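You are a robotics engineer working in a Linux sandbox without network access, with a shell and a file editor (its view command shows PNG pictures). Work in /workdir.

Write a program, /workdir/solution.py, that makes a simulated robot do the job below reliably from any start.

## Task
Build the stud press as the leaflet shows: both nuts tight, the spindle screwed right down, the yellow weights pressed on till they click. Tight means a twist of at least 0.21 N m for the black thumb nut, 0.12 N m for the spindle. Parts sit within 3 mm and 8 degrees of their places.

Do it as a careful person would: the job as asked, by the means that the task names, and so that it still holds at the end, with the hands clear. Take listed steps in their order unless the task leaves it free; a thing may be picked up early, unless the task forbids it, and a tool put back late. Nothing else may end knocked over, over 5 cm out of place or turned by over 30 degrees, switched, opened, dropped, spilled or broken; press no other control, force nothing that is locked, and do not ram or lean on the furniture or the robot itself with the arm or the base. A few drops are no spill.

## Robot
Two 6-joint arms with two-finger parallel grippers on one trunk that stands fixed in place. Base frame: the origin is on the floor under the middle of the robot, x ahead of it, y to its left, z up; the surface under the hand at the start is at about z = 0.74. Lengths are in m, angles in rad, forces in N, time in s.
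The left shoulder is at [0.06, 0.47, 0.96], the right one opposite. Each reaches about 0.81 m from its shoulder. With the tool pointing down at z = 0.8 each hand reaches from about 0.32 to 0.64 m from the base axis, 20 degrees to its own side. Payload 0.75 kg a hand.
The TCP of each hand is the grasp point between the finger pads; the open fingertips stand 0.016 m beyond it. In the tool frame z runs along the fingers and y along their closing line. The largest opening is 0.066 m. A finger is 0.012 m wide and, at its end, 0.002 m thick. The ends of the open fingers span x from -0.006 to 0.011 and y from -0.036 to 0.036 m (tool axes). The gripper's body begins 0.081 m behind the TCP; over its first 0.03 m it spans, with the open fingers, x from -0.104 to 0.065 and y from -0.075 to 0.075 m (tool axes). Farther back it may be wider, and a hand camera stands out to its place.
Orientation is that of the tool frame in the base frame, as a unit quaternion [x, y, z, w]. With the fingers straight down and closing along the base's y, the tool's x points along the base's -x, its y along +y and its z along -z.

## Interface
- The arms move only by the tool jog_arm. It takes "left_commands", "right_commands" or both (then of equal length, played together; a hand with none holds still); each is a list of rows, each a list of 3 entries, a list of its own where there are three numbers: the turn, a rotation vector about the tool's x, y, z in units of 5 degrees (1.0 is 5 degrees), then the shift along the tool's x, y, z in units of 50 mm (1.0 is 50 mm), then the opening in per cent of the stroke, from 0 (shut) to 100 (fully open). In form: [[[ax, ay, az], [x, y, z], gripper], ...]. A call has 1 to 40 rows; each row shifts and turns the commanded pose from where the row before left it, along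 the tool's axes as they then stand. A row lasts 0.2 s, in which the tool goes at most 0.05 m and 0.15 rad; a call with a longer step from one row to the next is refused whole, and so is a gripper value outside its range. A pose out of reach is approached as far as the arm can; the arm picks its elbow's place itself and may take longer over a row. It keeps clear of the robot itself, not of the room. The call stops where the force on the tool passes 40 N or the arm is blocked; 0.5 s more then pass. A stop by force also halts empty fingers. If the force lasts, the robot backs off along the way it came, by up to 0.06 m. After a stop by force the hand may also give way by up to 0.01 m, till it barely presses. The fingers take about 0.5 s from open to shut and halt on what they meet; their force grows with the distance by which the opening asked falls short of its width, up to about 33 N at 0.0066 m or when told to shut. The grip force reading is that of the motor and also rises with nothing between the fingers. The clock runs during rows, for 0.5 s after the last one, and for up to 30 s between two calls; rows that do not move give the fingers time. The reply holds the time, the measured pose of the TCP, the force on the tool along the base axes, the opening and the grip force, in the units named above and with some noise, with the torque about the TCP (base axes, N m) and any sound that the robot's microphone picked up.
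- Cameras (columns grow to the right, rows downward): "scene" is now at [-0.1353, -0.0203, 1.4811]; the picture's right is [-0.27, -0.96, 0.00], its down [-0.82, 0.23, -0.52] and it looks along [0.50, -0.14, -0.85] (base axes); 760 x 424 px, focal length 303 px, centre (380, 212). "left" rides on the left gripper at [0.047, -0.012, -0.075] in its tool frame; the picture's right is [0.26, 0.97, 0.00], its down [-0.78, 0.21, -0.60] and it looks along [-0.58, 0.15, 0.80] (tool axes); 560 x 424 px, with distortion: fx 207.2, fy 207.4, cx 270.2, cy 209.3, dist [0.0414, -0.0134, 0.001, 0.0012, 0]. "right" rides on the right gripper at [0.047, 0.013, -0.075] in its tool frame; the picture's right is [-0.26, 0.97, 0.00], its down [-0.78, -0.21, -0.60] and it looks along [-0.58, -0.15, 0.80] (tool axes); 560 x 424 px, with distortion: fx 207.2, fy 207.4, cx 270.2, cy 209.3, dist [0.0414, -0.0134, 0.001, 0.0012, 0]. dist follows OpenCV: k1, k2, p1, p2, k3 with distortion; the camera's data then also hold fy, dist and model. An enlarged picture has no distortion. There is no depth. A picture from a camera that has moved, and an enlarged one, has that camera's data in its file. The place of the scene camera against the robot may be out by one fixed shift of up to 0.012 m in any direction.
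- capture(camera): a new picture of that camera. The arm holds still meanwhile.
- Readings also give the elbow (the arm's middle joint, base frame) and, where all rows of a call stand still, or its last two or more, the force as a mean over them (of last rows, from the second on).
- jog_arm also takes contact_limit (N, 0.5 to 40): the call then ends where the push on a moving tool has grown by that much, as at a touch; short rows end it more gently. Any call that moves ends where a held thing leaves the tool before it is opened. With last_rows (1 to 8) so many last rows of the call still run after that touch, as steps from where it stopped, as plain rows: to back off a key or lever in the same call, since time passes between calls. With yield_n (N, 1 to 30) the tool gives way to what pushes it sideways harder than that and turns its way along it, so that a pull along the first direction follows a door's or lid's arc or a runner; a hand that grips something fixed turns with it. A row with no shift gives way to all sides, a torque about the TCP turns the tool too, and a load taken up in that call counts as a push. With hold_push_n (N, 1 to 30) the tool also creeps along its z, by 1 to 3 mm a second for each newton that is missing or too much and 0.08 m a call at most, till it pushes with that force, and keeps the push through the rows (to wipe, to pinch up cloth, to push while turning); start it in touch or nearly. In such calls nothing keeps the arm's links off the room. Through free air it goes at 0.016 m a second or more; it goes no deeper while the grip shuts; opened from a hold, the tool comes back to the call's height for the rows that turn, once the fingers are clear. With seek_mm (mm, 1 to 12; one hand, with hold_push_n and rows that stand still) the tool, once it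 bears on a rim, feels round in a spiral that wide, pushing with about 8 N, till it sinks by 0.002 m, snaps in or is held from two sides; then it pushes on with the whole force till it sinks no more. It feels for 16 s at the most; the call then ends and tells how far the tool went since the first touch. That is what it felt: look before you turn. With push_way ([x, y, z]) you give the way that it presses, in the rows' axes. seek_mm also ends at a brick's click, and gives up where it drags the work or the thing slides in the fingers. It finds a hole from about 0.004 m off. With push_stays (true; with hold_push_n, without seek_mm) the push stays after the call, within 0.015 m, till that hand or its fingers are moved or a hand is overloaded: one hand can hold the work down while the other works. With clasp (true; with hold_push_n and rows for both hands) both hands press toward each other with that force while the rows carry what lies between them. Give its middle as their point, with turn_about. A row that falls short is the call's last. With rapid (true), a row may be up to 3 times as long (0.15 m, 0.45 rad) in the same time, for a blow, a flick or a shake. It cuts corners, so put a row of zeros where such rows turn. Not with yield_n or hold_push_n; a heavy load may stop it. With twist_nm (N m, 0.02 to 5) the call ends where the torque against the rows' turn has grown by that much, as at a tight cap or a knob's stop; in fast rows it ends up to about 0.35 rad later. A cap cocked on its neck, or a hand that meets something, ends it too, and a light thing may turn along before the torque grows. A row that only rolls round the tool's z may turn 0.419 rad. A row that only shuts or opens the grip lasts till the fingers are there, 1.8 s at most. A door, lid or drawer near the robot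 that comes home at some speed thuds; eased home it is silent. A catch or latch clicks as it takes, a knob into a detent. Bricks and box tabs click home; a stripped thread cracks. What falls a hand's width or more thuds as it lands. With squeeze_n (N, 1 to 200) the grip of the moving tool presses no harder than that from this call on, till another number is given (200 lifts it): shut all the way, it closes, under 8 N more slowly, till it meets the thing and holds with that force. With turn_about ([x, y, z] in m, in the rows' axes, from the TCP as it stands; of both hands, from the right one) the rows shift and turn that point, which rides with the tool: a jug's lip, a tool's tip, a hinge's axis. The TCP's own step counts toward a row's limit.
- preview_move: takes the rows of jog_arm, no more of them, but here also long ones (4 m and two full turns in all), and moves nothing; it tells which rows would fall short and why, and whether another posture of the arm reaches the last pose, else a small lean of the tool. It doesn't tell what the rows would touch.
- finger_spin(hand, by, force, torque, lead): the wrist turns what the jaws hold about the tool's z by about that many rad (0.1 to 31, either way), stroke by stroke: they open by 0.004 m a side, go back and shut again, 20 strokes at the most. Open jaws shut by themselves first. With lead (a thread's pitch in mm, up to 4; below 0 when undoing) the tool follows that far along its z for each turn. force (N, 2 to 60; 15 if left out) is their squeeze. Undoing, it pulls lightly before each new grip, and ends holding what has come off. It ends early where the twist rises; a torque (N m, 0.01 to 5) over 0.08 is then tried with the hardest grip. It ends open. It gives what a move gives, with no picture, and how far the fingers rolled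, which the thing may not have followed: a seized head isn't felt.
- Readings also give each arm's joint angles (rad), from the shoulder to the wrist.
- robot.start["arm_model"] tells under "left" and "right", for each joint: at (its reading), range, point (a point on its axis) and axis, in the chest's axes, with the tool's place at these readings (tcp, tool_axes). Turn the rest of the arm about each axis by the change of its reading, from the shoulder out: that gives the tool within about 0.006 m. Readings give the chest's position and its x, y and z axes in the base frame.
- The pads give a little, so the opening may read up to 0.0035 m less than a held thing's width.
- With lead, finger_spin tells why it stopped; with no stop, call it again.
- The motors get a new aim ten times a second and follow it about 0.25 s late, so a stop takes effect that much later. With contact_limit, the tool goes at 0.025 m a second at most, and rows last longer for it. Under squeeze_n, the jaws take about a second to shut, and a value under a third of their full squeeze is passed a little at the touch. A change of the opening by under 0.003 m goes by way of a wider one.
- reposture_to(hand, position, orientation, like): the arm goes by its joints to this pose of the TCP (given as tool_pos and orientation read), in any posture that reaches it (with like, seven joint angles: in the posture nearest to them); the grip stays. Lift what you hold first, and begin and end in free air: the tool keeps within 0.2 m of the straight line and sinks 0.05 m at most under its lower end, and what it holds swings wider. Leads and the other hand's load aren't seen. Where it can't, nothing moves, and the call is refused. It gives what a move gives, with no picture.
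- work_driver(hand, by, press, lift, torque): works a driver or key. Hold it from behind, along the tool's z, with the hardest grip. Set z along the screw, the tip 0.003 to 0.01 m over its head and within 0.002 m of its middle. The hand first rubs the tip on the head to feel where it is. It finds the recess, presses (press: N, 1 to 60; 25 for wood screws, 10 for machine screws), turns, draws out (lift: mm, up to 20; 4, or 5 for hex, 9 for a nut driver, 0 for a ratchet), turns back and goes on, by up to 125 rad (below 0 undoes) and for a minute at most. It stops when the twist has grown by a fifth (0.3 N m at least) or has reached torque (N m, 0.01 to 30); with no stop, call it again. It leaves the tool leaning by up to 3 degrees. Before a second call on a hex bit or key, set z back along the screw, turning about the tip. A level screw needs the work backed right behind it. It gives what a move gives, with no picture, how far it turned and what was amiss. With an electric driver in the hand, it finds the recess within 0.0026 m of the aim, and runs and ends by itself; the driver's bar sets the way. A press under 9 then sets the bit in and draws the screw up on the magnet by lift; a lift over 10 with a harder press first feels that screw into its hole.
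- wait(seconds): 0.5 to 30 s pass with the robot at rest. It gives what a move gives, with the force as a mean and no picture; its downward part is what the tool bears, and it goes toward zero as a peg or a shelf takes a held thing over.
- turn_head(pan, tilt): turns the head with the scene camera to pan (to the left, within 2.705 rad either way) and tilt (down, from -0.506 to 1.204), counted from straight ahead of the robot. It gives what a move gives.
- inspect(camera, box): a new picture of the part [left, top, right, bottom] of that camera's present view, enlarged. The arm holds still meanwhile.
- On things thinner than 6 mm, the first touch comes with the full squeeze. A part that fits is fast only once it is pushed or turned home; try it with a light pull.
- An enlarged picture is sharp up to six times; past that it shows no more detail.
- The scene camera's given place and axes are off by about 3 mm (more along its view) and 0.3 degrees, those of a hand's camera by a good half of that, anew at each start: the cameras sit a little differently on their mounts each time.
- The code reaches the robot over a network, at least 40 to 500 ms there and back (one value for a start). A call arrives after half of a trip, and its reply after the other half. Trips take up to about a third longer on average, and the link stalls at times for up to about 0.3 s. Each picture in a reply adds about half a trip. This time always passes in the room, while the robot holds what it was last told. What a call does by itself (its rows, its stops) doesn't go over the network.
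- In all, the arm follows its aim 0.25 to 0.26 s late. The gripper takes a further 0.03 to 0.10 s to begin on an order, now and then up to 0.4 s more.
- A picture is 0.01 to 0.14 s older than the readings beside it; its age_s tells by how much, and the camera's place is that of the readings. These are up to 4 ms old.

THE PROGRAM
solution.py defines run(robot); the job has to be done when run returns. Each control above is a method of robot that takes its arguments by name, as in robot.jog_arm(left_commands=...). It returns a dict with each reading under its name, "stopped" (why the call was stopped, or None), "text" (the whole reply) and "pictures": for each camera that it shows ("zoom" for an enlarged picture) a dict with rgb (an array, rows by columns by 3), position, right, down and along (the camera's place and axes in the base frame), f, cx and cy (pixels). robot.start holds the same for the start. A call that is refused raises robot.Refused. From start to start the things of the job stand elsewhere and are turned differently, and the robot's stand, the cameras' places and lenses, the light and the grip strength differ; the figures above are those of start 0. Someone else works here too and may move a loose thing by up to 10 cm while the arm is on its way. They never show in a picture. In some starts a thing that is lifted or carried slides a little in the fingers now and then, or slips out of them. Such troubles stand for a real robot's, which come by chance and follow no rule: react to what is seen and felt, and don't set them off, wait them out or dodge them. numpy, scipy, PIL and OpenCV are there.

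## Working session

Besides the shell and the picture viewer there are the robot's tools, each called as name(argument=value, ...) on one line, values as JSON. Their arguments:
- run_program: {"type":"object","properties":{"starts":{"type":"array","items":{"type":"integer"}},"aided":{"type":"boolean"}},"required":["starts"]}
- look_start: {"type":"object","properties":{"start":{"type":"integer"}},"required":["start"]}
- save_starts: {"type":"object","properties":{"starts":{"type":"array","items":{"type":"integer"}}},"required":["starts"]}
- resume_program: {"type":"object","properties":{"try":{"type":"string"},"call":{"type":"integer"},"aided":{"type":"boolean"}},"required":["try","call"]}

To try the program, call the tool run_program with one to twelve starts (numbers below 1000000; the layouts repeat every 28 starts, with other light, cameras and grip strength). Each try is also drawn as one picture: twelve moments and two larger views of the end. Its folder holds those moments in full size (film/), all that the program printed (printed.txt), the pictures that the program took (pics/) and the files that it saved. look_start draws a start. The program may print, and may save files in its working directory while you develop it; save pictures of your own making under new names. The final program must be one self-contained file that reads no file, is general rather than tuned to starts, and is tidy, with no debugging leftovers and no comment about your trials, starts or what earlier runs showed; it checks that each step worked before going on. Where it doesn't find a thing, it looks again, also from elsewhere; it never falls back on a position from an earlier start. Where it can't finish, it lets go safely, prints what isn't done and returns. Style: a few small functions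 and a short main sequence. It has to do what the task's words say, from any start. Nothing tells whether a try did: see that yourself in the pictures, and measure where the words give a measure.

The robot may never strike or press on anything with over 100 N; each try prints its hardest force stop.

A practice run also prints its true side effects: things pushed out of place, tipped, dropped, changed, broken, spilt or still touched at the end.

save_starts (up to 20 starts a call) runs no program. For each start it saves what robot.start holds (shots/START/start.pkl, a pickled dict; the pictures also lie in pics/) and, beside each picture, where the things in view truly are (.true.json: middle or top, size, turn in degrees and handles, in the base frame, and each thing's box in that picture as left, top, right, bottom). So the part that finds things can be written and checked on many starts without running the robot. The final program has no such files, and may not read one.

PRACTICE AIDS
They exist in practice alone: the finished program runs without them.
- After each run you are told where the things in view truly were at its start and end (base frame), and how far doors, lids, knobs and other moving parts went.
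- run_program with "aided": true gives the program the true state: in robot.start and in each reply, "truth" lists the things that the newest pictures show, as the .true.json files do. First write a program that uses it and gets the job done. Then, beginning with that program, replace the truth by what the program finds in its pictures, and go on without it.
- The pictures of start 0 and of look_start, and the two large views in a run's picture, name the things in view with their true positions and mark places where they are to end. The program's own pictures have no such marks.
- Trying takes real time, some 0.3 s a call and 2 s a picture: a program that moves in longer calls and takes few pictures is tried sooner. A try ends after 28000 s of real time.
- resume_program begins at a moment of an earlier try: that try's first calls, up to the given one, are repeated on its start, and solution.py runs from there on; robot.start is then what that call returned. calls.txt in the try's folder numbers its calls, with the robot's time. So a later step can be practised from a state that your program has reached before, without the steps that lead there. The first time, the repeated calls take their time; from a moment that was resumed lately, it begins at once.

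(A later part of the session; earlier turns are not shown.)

```bash
cd /workdir; cat src/g_find.py src/h_cell.py
```

```text
# ---------------------------------------------------------------- finding things

class Thing:
    """A part or an obstacle at the pose T; fitted is the step that put it on the press."""

    def __init__(self, kind, T, shape=None):
        self.kind, self.T, self.shape = kind, T, shape or SHAPES[kind]
        self.fitted, self.doubted = None, False

    @property
    def middle(self):
        return carry(self.T, self.shape.middle)


def taken(points, view, things):
    """Whether known things hide the points, or lie behind them and explain the colour there."""
    found = np.zeros(len(points), bool)
    rays = points - view.eye
    behind = view.eye + rays * (BENCH - view.eye[2]) / np.minimum(rays[:, 2:], -0.01)
    for thing in things:
        inside = thing.shape.hides(thing.T, behind, view.eye)
        if inside.any() and thing.kind in PAINT:
            inside[inside] = (thing.shape.hides(thing.T, points[inside], view.eye)
                              | view.tinted(view.project(points[inside]), PAINT[thing.kind]))
        found |= inside
    return found


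def coverage(kind, T, view, things):
    """The shares of a part at T that the view shows in its colour, and that it can show at all."""
    points = carry(T, SHAPES[kind].filling)
    pixels = view.project(points)
    free = view.shows(pixels) & ~taken(points, view, things)
    return (view.tinted(pixels, PAINT[kind]) & free).mean(), free.mean()


def plan_of(view, colours, step=2 * MM, height=0.0):
    """Cells of a level plane over the bench, and whether the view shows one of the colours there."""
    rows, columns = np.meshgrid(np.arange(0.17, 0.86, step), np.arange(-0.8, 0.72, step), indexing="ij")
    cells = np.dstack([rows, columns, np.full(rows.shape, BENCH + height)])
    return cells, view.tinted(view.project(cells), colours).astype(np.uint8)


def patches(mask, width):
    """The parts of a mask that are at least so many cells wide, largest first."""
    wide = cv2.morphologyEx(mask, cv2.MORPH_OPEN, np.ones((width | 1,) * 2, np.uint8))
    _, labels, stats, _ = cv2.connectedComponentsWithStats(wide)
    return [labels == k + 1 for k in np.argsort(-stats[1:, cv2.CC_STAT_AREA])]


def obstacle(footprint, rise):
    outline = cv2.approxPolyDP(cv2.convexHull(footprint[:, :2].astype(np.float32)), 2 * MM, True)[:, 0]
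    outline = np.column_stack([outline, np.full(len(outline), BENCH)])
    return Thing("obstacle", np.eye(4), Shape(Solid(np.vstack([outline, outline + rise]) / MM)))


def find_table(view):
    cells, green = plan_of(view, ["green"])
    top = cells[patches(green, 9)[0]]
    return obstacle(np.vstack([top, top * (0, 1, 1) + EX * top[:, 0].max()]), (0, 0, -0.2))


def inset(table, points):
    """How far inside the bench's outline the points lie."""
    return -table.shape.distances(points.reshape(-1, 3) * (1, 1, 0) + EZ * (BENCH - 0.1)).reshape(points.shape[:-1])


def find_clutter(view, things, table, width):
    """Whatever else stands on the bench and is wider than width. The leaflets lean back as they rise."""
    cells, green = plan_of(view, ["green"])
    other = (green == 0) & (inset(table, cells) > 0) & view.shows(view.project(cells))
    other[other] = ~np.any([thing.shape.hides(thing.T, cells[other], view.eye) for thing in things], 0)
    return [obstacle(cells[cv2.dilate(patch.astype(np.uint8), None) > 0], (0.19, 0, 0.25) if patch.sum() > 4000 else (0, 0, 0.035))
            for patch in patches(cv2.medianBlur(other.astype(np.uint8), 5), int(width / (2 * MM)))]


def resting(kind, tip=0, roll=0):
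    """The pose of a part on z = 0, tipped about its x and rolled about its shank by so many degrees."""
    shape, R = SHAPES[kind], rot(EX * tip * DEG) @ rot(EZ * roll * DEG)
    return pose(-R @ shape.filling.mean(0) * (1, 1, 0) - EZ * (shape.corners @ R[2]).min(), R)


def rests(kind):
    """The ways in which a part can lie."""
    ways = {"spindle": [(90, 0), (70, 20), (70, -20)], "punch": [(90, 0)]}.get(kind, [])
    return [resting(kind, *way) for way in [(0, 0), *ways]]


def seats(kind, things):
    """Places that hold a part off the bench."""
    spots = {("anvil", "block"): [(80, 31)], ("spindle", "block"): [(-60, 6), (25, 6)],
             ("punch", "block"): [(25, 12), (-60, 12)], ("washer", "rest"): [(-28, 13), (28, 13)]}
    return [thing.T @ pose((x * MM, 0, z * MM)) for thing in things for x, z in spots.get((kind, thing.kind), [])]


def yaws(kind, T):
    if kind in ROUND and abs(T[2, 2]) > 0.99:
        return [0.0]
    return np.arange(0, 360 if lean(T) > 0.1 else 180, 10) * DEG


def peaks(values, places, apart, count):
    values, found = np.array(values, float), []
    while len(found) < count and values.max(initial=0) > max(0.1, 0.3 * values[found[:1]].sum()):
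        found.append(values.argmax())
        values[np.linalg.norm(places - places[found[-1]], axis=1) < apart] = 0
    return found


def guesses(kind, view, things, table):
    """Rough poses at which the view shows a patch of a part's colour and form."""
    shape, found = SHAPES[kind], []
    step = np.clip(np.sort(shape.high - shape.low)[1] / 8, 2.5 * MM, 7 * MM) if kind != "spindle" else 3 * MM
    for rest in rests(kind):
        centre = carry(rest, shape.filling.mean(0))
        cells, tinted = plan_of(view, PAINT[kind], step, centre[2])
        tinted[tinted > 0] = ~taken(cells[tinted > 0], view, things)
        solid = cv2.medianBlur(tinted & ~plan_of(view, ["green"], step, centre[2])[1], 3) & (inset(table, cells) > -0.01)
        spots = cells[cv2.dilate(solid, np.ones((7, 7), np.uint8)) > 0] * (1, 1, 0) + EZ * BENCH
        tinted = blur(tinted.astype(np.float32), 0.8)

        def shares(points):
            rays = spots[:, None] + points - view.eye
            points = view.eye + rays * (cells[0, 0, 2] - view.eye[2]) / rays[..., 2:]
            return sample(tinted, (points - cells[0, 0])[..., 1::-1] / step).mean(1)

        for yaw in yaws(kind, rest) if len(spots) else []:
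            turn = turned(EZ, yaw) @ rest
            body = carry(turn, shape.filling[::2])
            halo = body + unit((body - centre) * (1, 1, 0)) @ rot(EZ * 0.8) * 4 * step
            scores = shares(body) - 0.7 * shares(halo)
            found += [(scores[k], pose(spots[k]) @ turn) for k in peaks(scores, spots, 6 * step, 12)]
    marks = np.array([carry(T, [shape.middle + axis * (shape.high - shape.low) / 2 for axis in (EZ, -EZ, EX * (kind not in ROUND))]).ravel() for _, T in found])
    return [found[k][1] for k in peaks([score for score, _ in found], marks, 6 * step, 50 if kind in ("punch", "spindle") else 12)]


def perches(T, view, things):
    """T, and the poses along the same line of sight at which a part stands on a flat thing."""
    found = [T]
    for thing in things:
        if thing.kind in FLAT:
            top = carry(thing.T, thing.shape.solids[0].corners)[:, 2].max()
            U = pose(T[:3, 3] + (view.eye - T[:3, 3]) * (top - BENCH) / (view.eye[2] - BENCH), T[:3, :3])
            found += [U] * (lean(T) < 0.1 and thing.shape.distance(carry(inverse(thing.T), U[None, :3, 3])) < 5 * MM)
    return found


def slack(kind, T, size):
    """How a part near T may be placed otherwise, within size mm."""
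    if lean(T) > 20 * DEG or kind == "spindle":
        return spreads(size, size / 2, size, 1.5 * size)
    return spreads(size, 0, 0, 0 if kind in ROUND else min(size, 8))


def judged(kind, T, views, things, size, rounds=3):
    """How sure it is that the views show the part near T, and its pose there."""
    near = [thing for thing in things if norm(thing.middle - T[:3, 3]) < thing.shape.radius + 0.25]
    T, quality = fit(SHAPES[kind], T, views, slack(kind, T, size), [(thing.shape, thing.T) for thing in near], rounds)
    share, free = np.sum([coverage(kind, T, view, near) for view in views], 0)
    return quality * min(1, share / (0.7 * free + 0.1)), T


def best(findings, count):
    return sorted(findings, key=lambda finding: -finding[0])[:count]


def flips(kind, T):
    """T, and the poses turned end for end that look much the same."""
    return [T] + [T @ pose((0, y * MM, 0)) @ turned(EZ, np.pi) for y in {"bed": (12, 0), "block": (0,)}.get(kind, ())]


def find(kind, views, things, table):
    """The surest pose of a part of this kind that the first view shows, with how sure it is."""
    first = 16 if SHAPES[kind].radius > 0.075 else 8

    def sifted(poses):
        found = [judged(kind, T, views, things, first, 1) for T in poses]
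        for count, size in ((6, first), (2, 4)):
            found = [judged(kind, U, views, things, size) for _, T in best(found, count) for U in flips(kind, T)]
        return best(found + [(0, None)], 1)[0]

    seated = sifted([seat @ turned(EZ, yaw) for seat in seats(kind, things) for yaw in yaws(kind, seat)])
    if seated[0] > 0.38:
        return seated
    return best([seated, sifted([U for T in guesses(kind, views[0], things, table) for U in perches(T, views[0], things)])], 1)[0]


# ---------------------------------------------------------------- the robot at its bench

SEARCH_ORDER = ["bed", "block", 70 * MM, "cross bar", "ram plate", "rest", "spring", "weight", "fence", 36 * MM,
                "anvil", "nut", "bush", "washer", "spindle", "punch"]
SURE = 0.3


class Cell:
    """The arms, the bench, and all that is known to stand on it."""

    def __init__(self, robot):
        self.robot, self.arms = robot, [Arm(robot, "left"), Arm(robot, "right")]
        self.things, self.phantoms, self.fixtures = [], [], [Thing("obstacle", np.eye(4), PLINTH)]
        self.wide = self.scene = self.bench = self.table = None

    def all(self, kind):
        return [thing for thing in self.things if thing.kind == kind]

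    def the(self, kind):
        if not self.all(kind):
            raise Trouble(f"no {kind} is to be seen")
        return self.all(kind)[0]

    def lacks(self, kind):
        return kind in SHAPES and len(self.all(kind)) < 1 + (kind in TWICE)

    def besides(self, *things):
        return [thing for thing in self.things if thing not in things]

    def other(self, arm):
        return self.arms[arm is self.arms[0]]

    @property
    def bed(self):
        return self.the("bed")

    @property
    def built(self):
        return [thing for thing in self.things if thing.fitted]

    def relocate(self, thing, T):
        """Corrects a thing's pose; the bed takes all that is on it along."""
        change = T @ inverse(thing.T)
        for moved in [thing] + self.built * (thing.kind == "bed"):
            moved.T = change @ moved.T


def parking(arm):
    return pointing_down((0.24, arm.side * 0.47, 1.10))


def learn_bench(cell):
    """Maps the bench and calibrates cameras and arms against each other."""
    for arm in cell.arms:
        arm.move(parking(arm), stride=0.045)
    cell.robot.turn_head(pan=0, tilt=0.9)
    cell.wide = View(cell.robot.capture(camera="scene")["pictures"]["scene"])
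    bench, shots = BenchMap(scene_picture(cell.robot, cell.wide)), []
    for arm in cell.arms:
        tones = []
        for T in calibration_poses(arm):
            arm.move(T, stride=0.045, still=2)
            view = arm.snap()
            found = bench.locate(view, [45, 12, 5])
            if found:
                shots.append((arm, arm.q, *found))
                tones.append(view.bench_tone)
        arm.move(parking(arm), stride=0.045)
        if len(tones) < 3:
            raise Trouble(f"the {arm.name} hand's camera doesn't make out the bench")
        arm.bench_tone = np.median(tones, 0)
    calibrate(cell.arms, cell.wide, shots)
    cell.table = find_table(cell.wide)
    cell.fixtures.append(cell.table)


def recheck(cell, thing):
    """Corrects or forgets a thing that the scene picture no longer shows where it was."""
    others = cell.besides(thing, *cell.built * (thing.kind == "bed"))
    sure, T = judged(thing.kind, thing.T, [cell.scene], others, 5)
    if thing.kind == "bed" and cell.built:
        afresh, U = find("bed", [cell.scene], others, cell.table)
        if afresh > max(sure + 0.05, 0.22):
            sure, T = judged("bed", min(flips("bed", U), key=lambda V: norm(difference(V, thing.T))), [cell.scene], others, 5)
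        if sure > 0.22 and norm(difference(T, thing.T)[:3]) > 2 * MM:
            cell.relocate(thing, T)
    elif sure < 0.25 and coverage(thing.kind, thing.T, cell.scene, others)[1] > 0.4:
        cell.things.remove(thing)
    elif thing.doubted:
        cell.things.remove(thing)
        cell.phantoms += [thing] * (thing.kind != "bed")


def look_round(cell):
    """Seeks with the hands' cameras what the scene camera doesn't show."""
    for x, arm, y in itertools.product((0.5, 0.33), cell.arms, (0.36, 0.16, 0.54)):
        kinds = [kind for kind in PINCHES if cell.lacks(kind)]
        T = arm.drawn_in(pointing_down((x, arm.side * y, BENCH + 0.17), tilt=(0, 0.25)))
        if not kinds or strain(cell, arm, T, STROKE, EZ * MM) > 5:
            continue
        travel(cell, arm, T)
        view = arm.look(cell.bench)
        for kind in kinds:
            sure, T = find(kind, [view], cell.things, cell.table)
            if sure > 0.7 * SURE:
                close = arm.zoom(view, carry(T, SHAPES[kind].middle), SHAPES[kind].radius)
                sure, T = judged(kind, T, [view, close], cell.things, 4)
            cell.things += [Thing(kind, T)] * (sure > SURE)


def survey(cell):
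    """Checks what is known against a new scene picture, and seeks the parts that are missing."""
    for arm in cell.arms:
        park(cell, arm)
    cell.scene = scene_picture(cell.robot, cell.wide)
    cell.bench = BenchMap(cell.scene)
    cell.things = cell.besides(*cell.all("obstacle"))
    for thing in cell.besides(*cell.built):
        recheck(cell, thing)
    for kind in SEARCH_ORDER:
        if kind not in SHAPES:
            cell.things += find_clutter(cell.scene, cell.things, cell.table, kind)
        while cell.lacks(kind):
            sure, T = find(kind, [cell.scene], cell.things + [t for t in cell.phantoms if t.kind == kind], cell.table)
            if sure < SURE:
                break
            cell.things.append(Thing(kind, T))
    look_round(cell)
    cell.things += find_clutter(cell.scene, cell.things, cell.table, 14 * MM)


# ---------------------------------------------------------------- moving among things

def gaps(cell, arm, q, gap, ignore=(), loaded=False):
    """For each thing, how near the arm comes to it."""
    bodies = arm.bodies(q, gap)[:2 + loaded]
    return np.array([min(clearance(shape, T, thing.shape, thing.T) for shape, T in bodies)
                     for thing in cell.besides(*ignore) + cell.fixtures])


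def route(arm, end, height):
    """Joint readings for going up to a height, across, and down to the readings end."""
    legs, q = [], arm.q
    for foot in (arm.q, end):
        T = arm.tool_at(foot)
        T = arm.drawn_in(raised(T, height - T[2, 3])) if height > T[2, 3] + 1e-4 else T
        top = arm.joints_for(T, foot, 1)
        legs.append(None if top is None else arm.line(T, q, 0.035, top))
        if legs[-1] is None:
            return None
        q = top
    legs.append(arm.line(arm.tool_at(end), q, 0.025, end))
    return legs if legs[-1] else None


def fly(cell, arm, goal):
    """Takes the tool to the pose goal on the lowest clear route."""
    end, found, lowest = arm.posture(goal), None, max(arm.tool[2, 3], goal[2, 3])
    for height in [] if end is None else np.r_[lowest, np.arange(lowest + 0.025, BENCH + 0.33, 0.025)]:
        found = route(arm, end, height) or found
        if found and all(gaps(cell, arm, q, max(arm.opening, arm.gap), loaded=True).min() > 16 * MM for q in found[1][-2::-1]):
            break
    if not found:
        raise Trouble(f"the {arm.name} arm finds no way there")
    up, across, down = found
    if not arm.follow(up + up[-1:] * (len(up) > 1) + across + across[-1:] * (len(down) > 1) + down, still=1):
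        raise Trouble(f"the {arm.name} arm was {arm.reply['stopped']}")


def park(cell, arm):
    if norm(difference(parking(arm), arm.tool)) > 0.1:
        fly(cell, arm, parking(arm))


def travel(cell, arm, goal):
    park(cell, cell.other(arm))
    fly(cell, arm, goal)


def strain(cell, arm, T, gap, way, ignore=(), limit=np.inf):
    """How awkward it is to hold the tool at T and to draw it back by the shift way; infinite if it can't be done."""
    back = pose(T[:3, 3] + way, T[:3, :3])
    cost = (max(arm.stretch(T), arm.stretch(back), 0.94) - 0.94) ** 2 / 0.03 ** 2 + 0.2 * (1 + T[0, 0])
    q = arm.posture(T) if T[2, 2] < -0.55 and cost < limit else None
    if q is None or arm.joints_for(back, q) is None:
        return np.inf
    cost += (q[5] / 3.5) ** 4 + (max(0.7 - q[4], 0) / 0.3) ** 2
    for part in (0, 0.5, 1):
        between = arm.joints_for(pose(T[:3, 3] + way * part, T[:3, :3]), q, 1)
        room = np.zeros(1) if between is None else gaps(cell, arm, between, gap, ignore)
        cost += np.sum(np.maximum(11 * MM - room, 0) ** 2) / (6 * MM) ** 2 / (1 + 3 * part)
        if room.min() < 2.5 * MM or cost > limit:
            return np.inf
    return cost


def easiest(options, cost_of, limit=np.inf):
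    """The least cost under the limit, and its option; cost_of is told the cost to beat."""
    found = np.inf, None
    for option in options:
        cost = cost_of(option, limit)
        if cost < limit:
            found, limit = (cost, option), cost - 0.05
    return found
```

```bash
cd /workdir; cat src/i_grip.py src/j_bed.py
```

```text
# ---------------------------------------------------------------- picking up and setting down

PINCH = pose(np.array([3.5, 0, TIP - 3]) * MM)
PINCHES = {  # the height (mm) at which the fingers pinch each part, and its width there
    "anvil": [(18, 24)], "fence": [(8, 18)], "spring": [(34, 26)], "bush": [(10, 20)], "ram plate": [(6.5, 37.7)],
    "punch": [(39, 22)], "cross bar": [(7.5, 31.8)], "washer": [(3.2, 22)], "nut": [(7.5, 27.6)],
    "spindle": [(63, 21.5), (38, 12), (31, 12), (24, 12)], "weight": [(9.5, 29.8)]}
HOVER = 0.05
BACK = pose(-EZ * HOVER)


class Hold:
    """A way to hold a part: the tool's pose in the part's axes, leant from the part's axis by angle."""

    def __init__(self, kind, height, width, angle):
        self.width, self.opening, self.angle = width * MM, (width + 13) * MM, angle
        on_axis, under_handle = kind in THREADED and not angle, kind == "spindle" and width < 20
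        self.grip = (pointing_down(EZ * height * MM, tilt=(0, angle)) @ inverse(PINCH) @ pose(EX * PINCH[0, 3] * on_axis))
        self.grip = turned(EZ, np.pi / 2 * under_handle) @ self.grip


@lru_cache(maxsize=None)
def holds(kind):
    """The holds that keep the hand clear of the part itself, the straightest first."""
    found = [Hold(kind, *pinch, angle) for angle in sorted(np.arange(-16, 17) * 7.5 * DEG, key=abs) for pinch in PINCHES[kind]]
    return [hold for hold in found
            if clearance(hand_shape(round(hold.width / MM) + 8), hold.grip, SHAPES[kind], np.eye(4)) > 2.5 * MM]


def turns(kind, T, free=False):
    """T, and T turned about the part's axis in the ways that make no difference."""
    return [T @ turned(EZ, angle) for angle in np.arange(0, 360, 15 if free or kind in ROUND else 180) * DEG]


def approach(cell, arm, thing, hold, limit=np.inf):
    """The cost of taking the thing so, and the tool's pose for it."""
    def cost_of(T, limit):
        penalty = (np.arccos(np.clip(-T[2, 2], -1, 1)) / (25 * DEG)) ** 2 + (T[2, 1] / 0.4) ** 2
        return penalty + strain(cell, arm, T, hold.opening, -HOVER * T[:3, 2], [thing], limit - penalty)

    poses = [T @ hold.grip for T in turns(thing.kind, thing.T)]
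    return easiest([T for T in poses if abs(T[2, 1]) < 0.5], cost_of, limit)


def measure(cell, arm, thing, spread):
    """Looks at a thing with the hand's camera and corrects its pose; says whether it is there."""
    view, others = arm.look(cell.bench), cell.besides(thing)
    close = arm.zoom(view, thing.middle, thing.shape.radius + abs(spread[:3]).max())
    T, quality = refit(thing.shape, thing.T, [view, close], spread, [(other.shape, other.T) for other in others])
    share, free = coverage(thing.kind, T, view, others)
    if quality < 0.28 or share < 0.3 * free - 0.05:
        return False
    cell.relocate(thing, T)
    return True


def expect(cell, arm, thing, spread):
    thing.doubted = not measure(cell, arm, thing, spread)
    if thing.doubted:
        raise Trouble(f"the {thing.kind} isn't where it was")


def pick(cell, arm, thing, hold):
    """Comes over a thing, looks again on the way down, grips it and lifts it."""
    arm.opening = hold.opening
    for _ in range(3):
        T = approach(cell, arm, thing, hold)[1]
        if T is None:
            raise Trouble(f"the {thing.kind} can't be taken as planned")
        grip = inverse(thing.T) @ T
        travel(cell, arm, T @ BACK)
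        expect(cell, arm, thing, slack(thing.kind, thing.T, 5))
        if norm(difference(thing.T @ grip @ BACK, arm.tool)[:3]) < 8 * MM:
            break
    arm.move(thing.T @ grip, stride=0.015, still=1)
    expect(cell, arm, thing, slack(thing.kind, thing.T, 1.5))
    arm.settle(thing.T @ grip, 0.8, 1 if thing.kind == "washer" else 1.5, 1.3)
    arm.grip(0)
    arm.stand(2)
    if not -4.5 * MM < arm.gap - hold.width < 2 * MM:
        raise Trouble(f"the fingers missed the {thing.kind}")
    measure(cell, arm, thing, spreads(1.5, 0.4, 1.5, 3 * (thing.kind not in ROUND)))
    cell.things.remove(thing)
    arm.load, arm.load_pose, arm.hold = thing, inverse(arm.tool) @ thing.T, hold
    arm.move(arm.drawn_in(raised(arm.tool, 0.045)), stride=0.012)


def holding(arm):
    if arm.load and arm.gap < arm.hold.width - 6 * MM:
        arm.load = None
    return arm.load


def check_load(cell, arm):
    """Looks at the held part and corrects its pose in the fingers; gives the picture."""
    thing = holding(arm)
    if not thing:
        raise Trouble("the part slipped out of the fingers")
    view, T = arm.look(cell.bench), carried(arm)
    views = [view, arm.zoom(view, carry(T, thing.shape.middle), thing.shape.radius)]
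    axes, lever = arm.tool[:3, :3].T, T[:3, 3] - carry(arm.tool, PINCH[:3, 3])
    spread = np.column_stack([np.r_[axis * size * MM, 0, 0, 0] for axis, size in zip(axes, (2, 0.3, 2))]
                             + [np.r_[np.cross(axis, lever), axis] * size * DEG for axis, size in zip(axes, (0.7, 4, 0.7))])
    arm.load_pose = inverse(arm.tool) @ refit(thing.shape, T, views, spread)[0]
    return view


def tool_for(arm, T):
    """The tool's pose that puts its load at T."""
    return T @ inverse(arm.load_pose)


def carried(arm):
    return arm.tool @ arm.load_pose


def draw_back(arm, opening):
    arm.grip(opening)
    arm.stand(1)
    arm.move(arm.drawn_in(arm.tool @ BACK), stride=0.012)


def release(cell, arm):
    thing = arm.load
    thing.T, arm.load = carried(arm), None
    cell.things.append(thing)
    draw_back(arm, arm.gap + 9 * MM)
    return thing


def leave(cell, arm, grip, width, place, rise, ignore, limit):
    """The cost of bringing a part down to a place from rise above it, and of drawing back from it."""
    T, gap = place @ grip, width + 8 * MM
    cost = strain(cell, arm, T, gap, EZ * rise, ignore, limit)
    return cost if T[2, 2] < -0.99 or cost >= limit else max(cost, strain(cell, arm, T, gap, -HOVER * T[:3, 2], ignore, limit))


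def reach_of(arm, points):
    return np.linalg.norm((points - arm.points[1])[..., :2], axis=-1)


def ways_to_lie(arm):
    """The poses on z = 0 in which the load may be left: upright, or on its side with the fingers level."""
    kind, side = arm.load.kind, unit(arm.load_pose[0, :3] * (1, 1, 0))
    rolls = (0, 180) if kind == "spindle" else np.arctan2(*side[:2]) / DEG + np.array([0, 180])
    return [resting(kind)] * (kind != "spindle") + [resting(kind, 90, roll) for roll in rolls if kind not in FLAT]


def set_down(cell, arm, takers=(), keep_out=()):
    """Leaves the load on a free spot, from which one of the takers (arm, hold, cost) can take it."""
    check_load(cell, arm)
    thing, grip = arm.load, inverse(arm.load_pose)
    spots = np.mgrid[0.26:0.62:0.02, -0.5:0.5:0.02, BENCH:1].reshape(3, -1).T
    spots = spots[inset(cell.table, spots) > 0.045]
    for other in cell.things + list(keep_out):
        spots = spots[other.shape.distances(carry(inverse(other.T), spots + EZ * 4 * MM)) > 0.035]
    costs = (np.linalg.norm(spots - carried(arm)[:3, 3], axis=1) / 0.4
             + sum(((reach_of(user, spots) - 0.4) / 0.15) ** 2 for user in {arm, *[taker[0] for taker in takers[:1]]}))

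    def cost_of(option, limit):
        cost, place = option
        cost += 3 * (lean(place) > 1) + (np.arccos(np.clip(-(place @ grip)[2, 2], -1, 1)) / (35 * DEG)) ** 2
        if (cost >= limit or inset(cell.table, carry(place, thing.shape.corners)).min() < 0.015
                or min(clearance(thing.shape, place, other.shape, other.T) for other in cell.things + list(keep_out)) < 0.02):
            return np.inf
        cost += leave(cell, arm, grip, arm.hold.width, place, HOVER, (), limit - cost)
        if takers and cost < limit:
            there = Thing(thing.kind, place)
            cost += easiest(takers, lambda taker, most: taker[2] + approach(cell, taker[0], there, taker[1], most - taker[2])[0], limit - cost)[0]
        return cost

    place = easiest([(costs[k], upright(*spots[k], yaw) @ rest) for k in peaks(20 - costs, spots, 0.025, 40)
                     for rest in ways_to_lie(arm) for yaw in np.arange(0, 360, 30) * DEG], cost_of)[1]
    if not place:
        raise Trouble(f"there is no free spot for the {thing.kind}")
    place = place[1]
    travel(cell, arm, tool_for(arm, raised(place, 0.03)))
    check_load(cell, arm)
    arm.move(tool_for(arm, raised(place, 0.005)), stride=0.01, still=1)
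    arm.settle(tool_for(arm, raised(place, 0.003)), 3, 1.5, 1, 3)
    arm.move(raised(arm.tool, place[2, 3] - carried(arm)[2, 3] - 1 * MM), still=1, free=False)
    release(cell, arm)
    thing.T = pose(np.r_[thing.T[:2, 3], place[2, 3]], place[:3, :3])
    expect(cell, arm, thing, slack(thing.kind, thing.T, 4))


def uppermost(cell, things):
    """The loose parts that stand on any of these things, or else the things themselves."""
    return [other for other in cell.besides(*cell.built) for thing in things
            if other.kind in PINCHES and thing.kind in FLAT and other.T[2, 3] > thing.T[2, 3] + 8 * MM
            and other.middle[2] > thing.middle[2] + 8 * MM and clearance(other.shape, other.T, thing.shape, thing.T) < 2 * MM] or things


def shift(cell, things, takers=(), keep_out=()):
    """Moves the handiest of these parts to a better spot on the bench."""
    options = [(arm, thing, hold) for thing in things for hold in holds(thing.kind) for arm in cell.arms]
    found = easiest(options, lambda option, limit: approach(cell, *option, limit)[0])[1]
    if not found:
        raise Trouble(f"neither hand can take the {things[0].kind}")
    pick(cell, *found)
    set_down(cell, found[0], takers, keep_out)


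# ---------------------------------------------------------------- drawing the bed within reach

def towed(posts, lead, goals):
    """Where both posts end when one is drawn straight to each goal and the other trails it."""
    length, pull = 2 * POST * MM, goals - posts[lead]
    way, start = np.arctan2(pull[:, 1], pull[:, 0]), np.arctan2(*(posts[lead] - posts[1 - lead])[1::-1])
    end = way + 2 * np.arctan(np.tan(wrapped(start - way) / 2) * np.exp(-np.linalg.norm(pull, axis=1) / length))
    trailing = goals - length * np.column_stack([np.cos(end), np.sin(end), 0 * end])
    return np.stack([goals, trailing][::1 - 2 * lead], 1)


def bed_at(posts):
    return upright(*posts.mean(0), np.arctan2(*(posts[1] - posts[0])[1::-1]))


def posts_of(T):
    return carry(T, np.outer(SIDES, EX * POST * MM))


def misplacement(cell, posts):
    """By how much beds with these posts are out of the arms' reach, over the bench's edge or too near to things."""
    middle, along = posts.mean(-2), unit(posts[:, 1] - posts[:, 0])
    low, high = SHAPES["bed"].low, SHAPES["bed"].high
    rim = np.stack([middle + along * x + np.cross(EZ, along) * y
                    for x in np.linspace(low[0], high[0], 5) for y in np.linspace(low[1], high[1], 3)], 1)
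    left, right = cell.arms
    excess = [reach_of(left, middle) - 0.552, reach_of(right, middle) - 0.548, 0.5 * (reach_of(right, posts).max(1) - 0.555),
              -0.004 - inset(cell.table, rim).min(1), 0.215 - rim[..., 0].min(1)]
    for thing in cell.all("block") + cell.all("rest"):
        excess.append(0.03 - thing.shape.distances(carry(inverse(thing.T), rim.reshape(-1, 3))).reshape(rim.shape[:2]).min(1))
    return np.logaddexp(0, np.array(excess) / (3 * MM)).sum(0) * 3 * MM


def tows(cell):
    """The tows worth trying, best first: the post that leads, and the bed's poses along the way."""
    posts, found = posts_of(cell.bed.T), []
    goals = np.mgrid[0.22:0.46:0.008, -0.17:0.17:0.008, BENCH:1].reshape(3, -1).T
    for lead in (0, 1):
        pull = goals - posts[lead]
        pushed = np.maximum(pull @ unit(posts[1 - lead] - posts[lead]), 0)
        costs = misplacement(cell, towed(posts, lead, goals)) + 0.02 * np.linalg.norm(pull, axis=1) + 0.15 * pushed
        for k in peaks(1 - costs, goals, 0.03, 8):
            found.append((costs[k], lead, [bed_at(p) for p in towed(posts, lead, np.linspace(posts[lead] + 1e-6, goals[k], 8))]))
    return [(lead, track) for cost, lead, track in sorted(found, key=lambda item: item[0])]


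def tow_grip(cell, lead, track, ignore):
    """The arm and its poses at the start and the end of a tow, with the fingers closing along the pull."""
    bed, start = cell.bed, cell.bed.T
    points = [posts_of(T)[lead] for T in track]
    way = np.arctan2(*(points[-1] - points[0])[1::-1])

    def poses(option):
        _, height, angle, side = option
        return [upright(*point[:2], BENCH + height, way + side * np.pi / 2) @ pointing_down((0, 0, 0), tilt=(0, angle))
                @ inverse(PINCH) for point in points]

    def cost_of(option, limit):
        cost = (option[2] / (40 * DEG)) ** 2 + option[1] / 0.05
        for k in (0, 7, 2, 4):
            bed.T, T = track[k], poses(option)[k]
            if cost < limit:
                cost += strain(cell, option[0], T, 0.05, EZ * (0.175 - option[1]), ignore, limit - cost)
        bed.T = start
        return cost

    _, found = easiest(itertools.product(cell.arms, (0.085, 0.06), np.array([0, 15, -15, 30, -30, 42, -42, 52, -52]) * DEG, SIDES), cost_of)
    return found and (found[0], poses(found)[0], poses(found)[-1], 0.175 - found[1])


def tow(cell, arm, start, end, rise):
    """Grips a post and draws it until the tool is at end."""
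    arm.opening, grip = 0.05, inverse(cell.bed.T) @ start
    travel(cell, arm, raised(start, rise))
    expect(cell, arm, cell.bed, spreads(3, 0, 0, 2))
    arm.move(cell.bed.T @ grip, stride=0.015, still=1)
    arm.settle(cell.bed.T @ grip, 1.5, 3, 2, 3)
    arm.grip(0)
    arm.stand(2)
    aim = end
    for _ in range(5):
        if norm(difference(end, arm.tool)[:2]) < 3 * MM or arm.gap < 8 * MM:
            break
        if not arm.move(arm.drawn_in(aim), stride=0.007, still=2, free=False):
            break
        aim = pose(aim[:3, 3] + np.clip(end[:3, 3] - arm.tool[:3, 3], -0.012, 0.012) * (1, 1, 0), aim[:3, :3])
    arm.follow([arm.q], free=False)
    arm.grip(0.05)
    arm.move(arm.drawn_in(raised(arm.tool, rise)), stride=0.015)
    cell.bed.doubted = True


def clearest_tow(cell):
    """The best tow that a hand can make: its grip, the beds along its way, and the parts in that way."""
    for lead, track in tows(cell):
        swept = [Thing("bed", T) for T in track]
        blocking = [thing for thing in cell.besides(cell.bed)
                    if min(clearance(thing.shape, thing.T, bed.shape, bed.T) for bed in swept[1:]) < 0.015]
        grip = all(thing.kind in PINCHES for thing in blocking) and tow_grip(cell, lead, track, blocking)
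        if grip:
            return grip, swept, blocking
    raise Trouble("the bed can't be drawn within reach")


def draw_bed_near(cell):
    """Tows the bed by its posts to where both hands can work on it, after clearing its way."""
    for _ in range(14):
        if misplacement(cell, posts_of(cell.bed.T)[None])[0] < 9 * MM:
            return
        grip, swept, blocking = clearest_tow(cell)
        if blocking:
            shift(cell, uppermost(cell, blocking), keep_out=swept)
        else:
            tow(cell, *grip)
            survey(cell)
```

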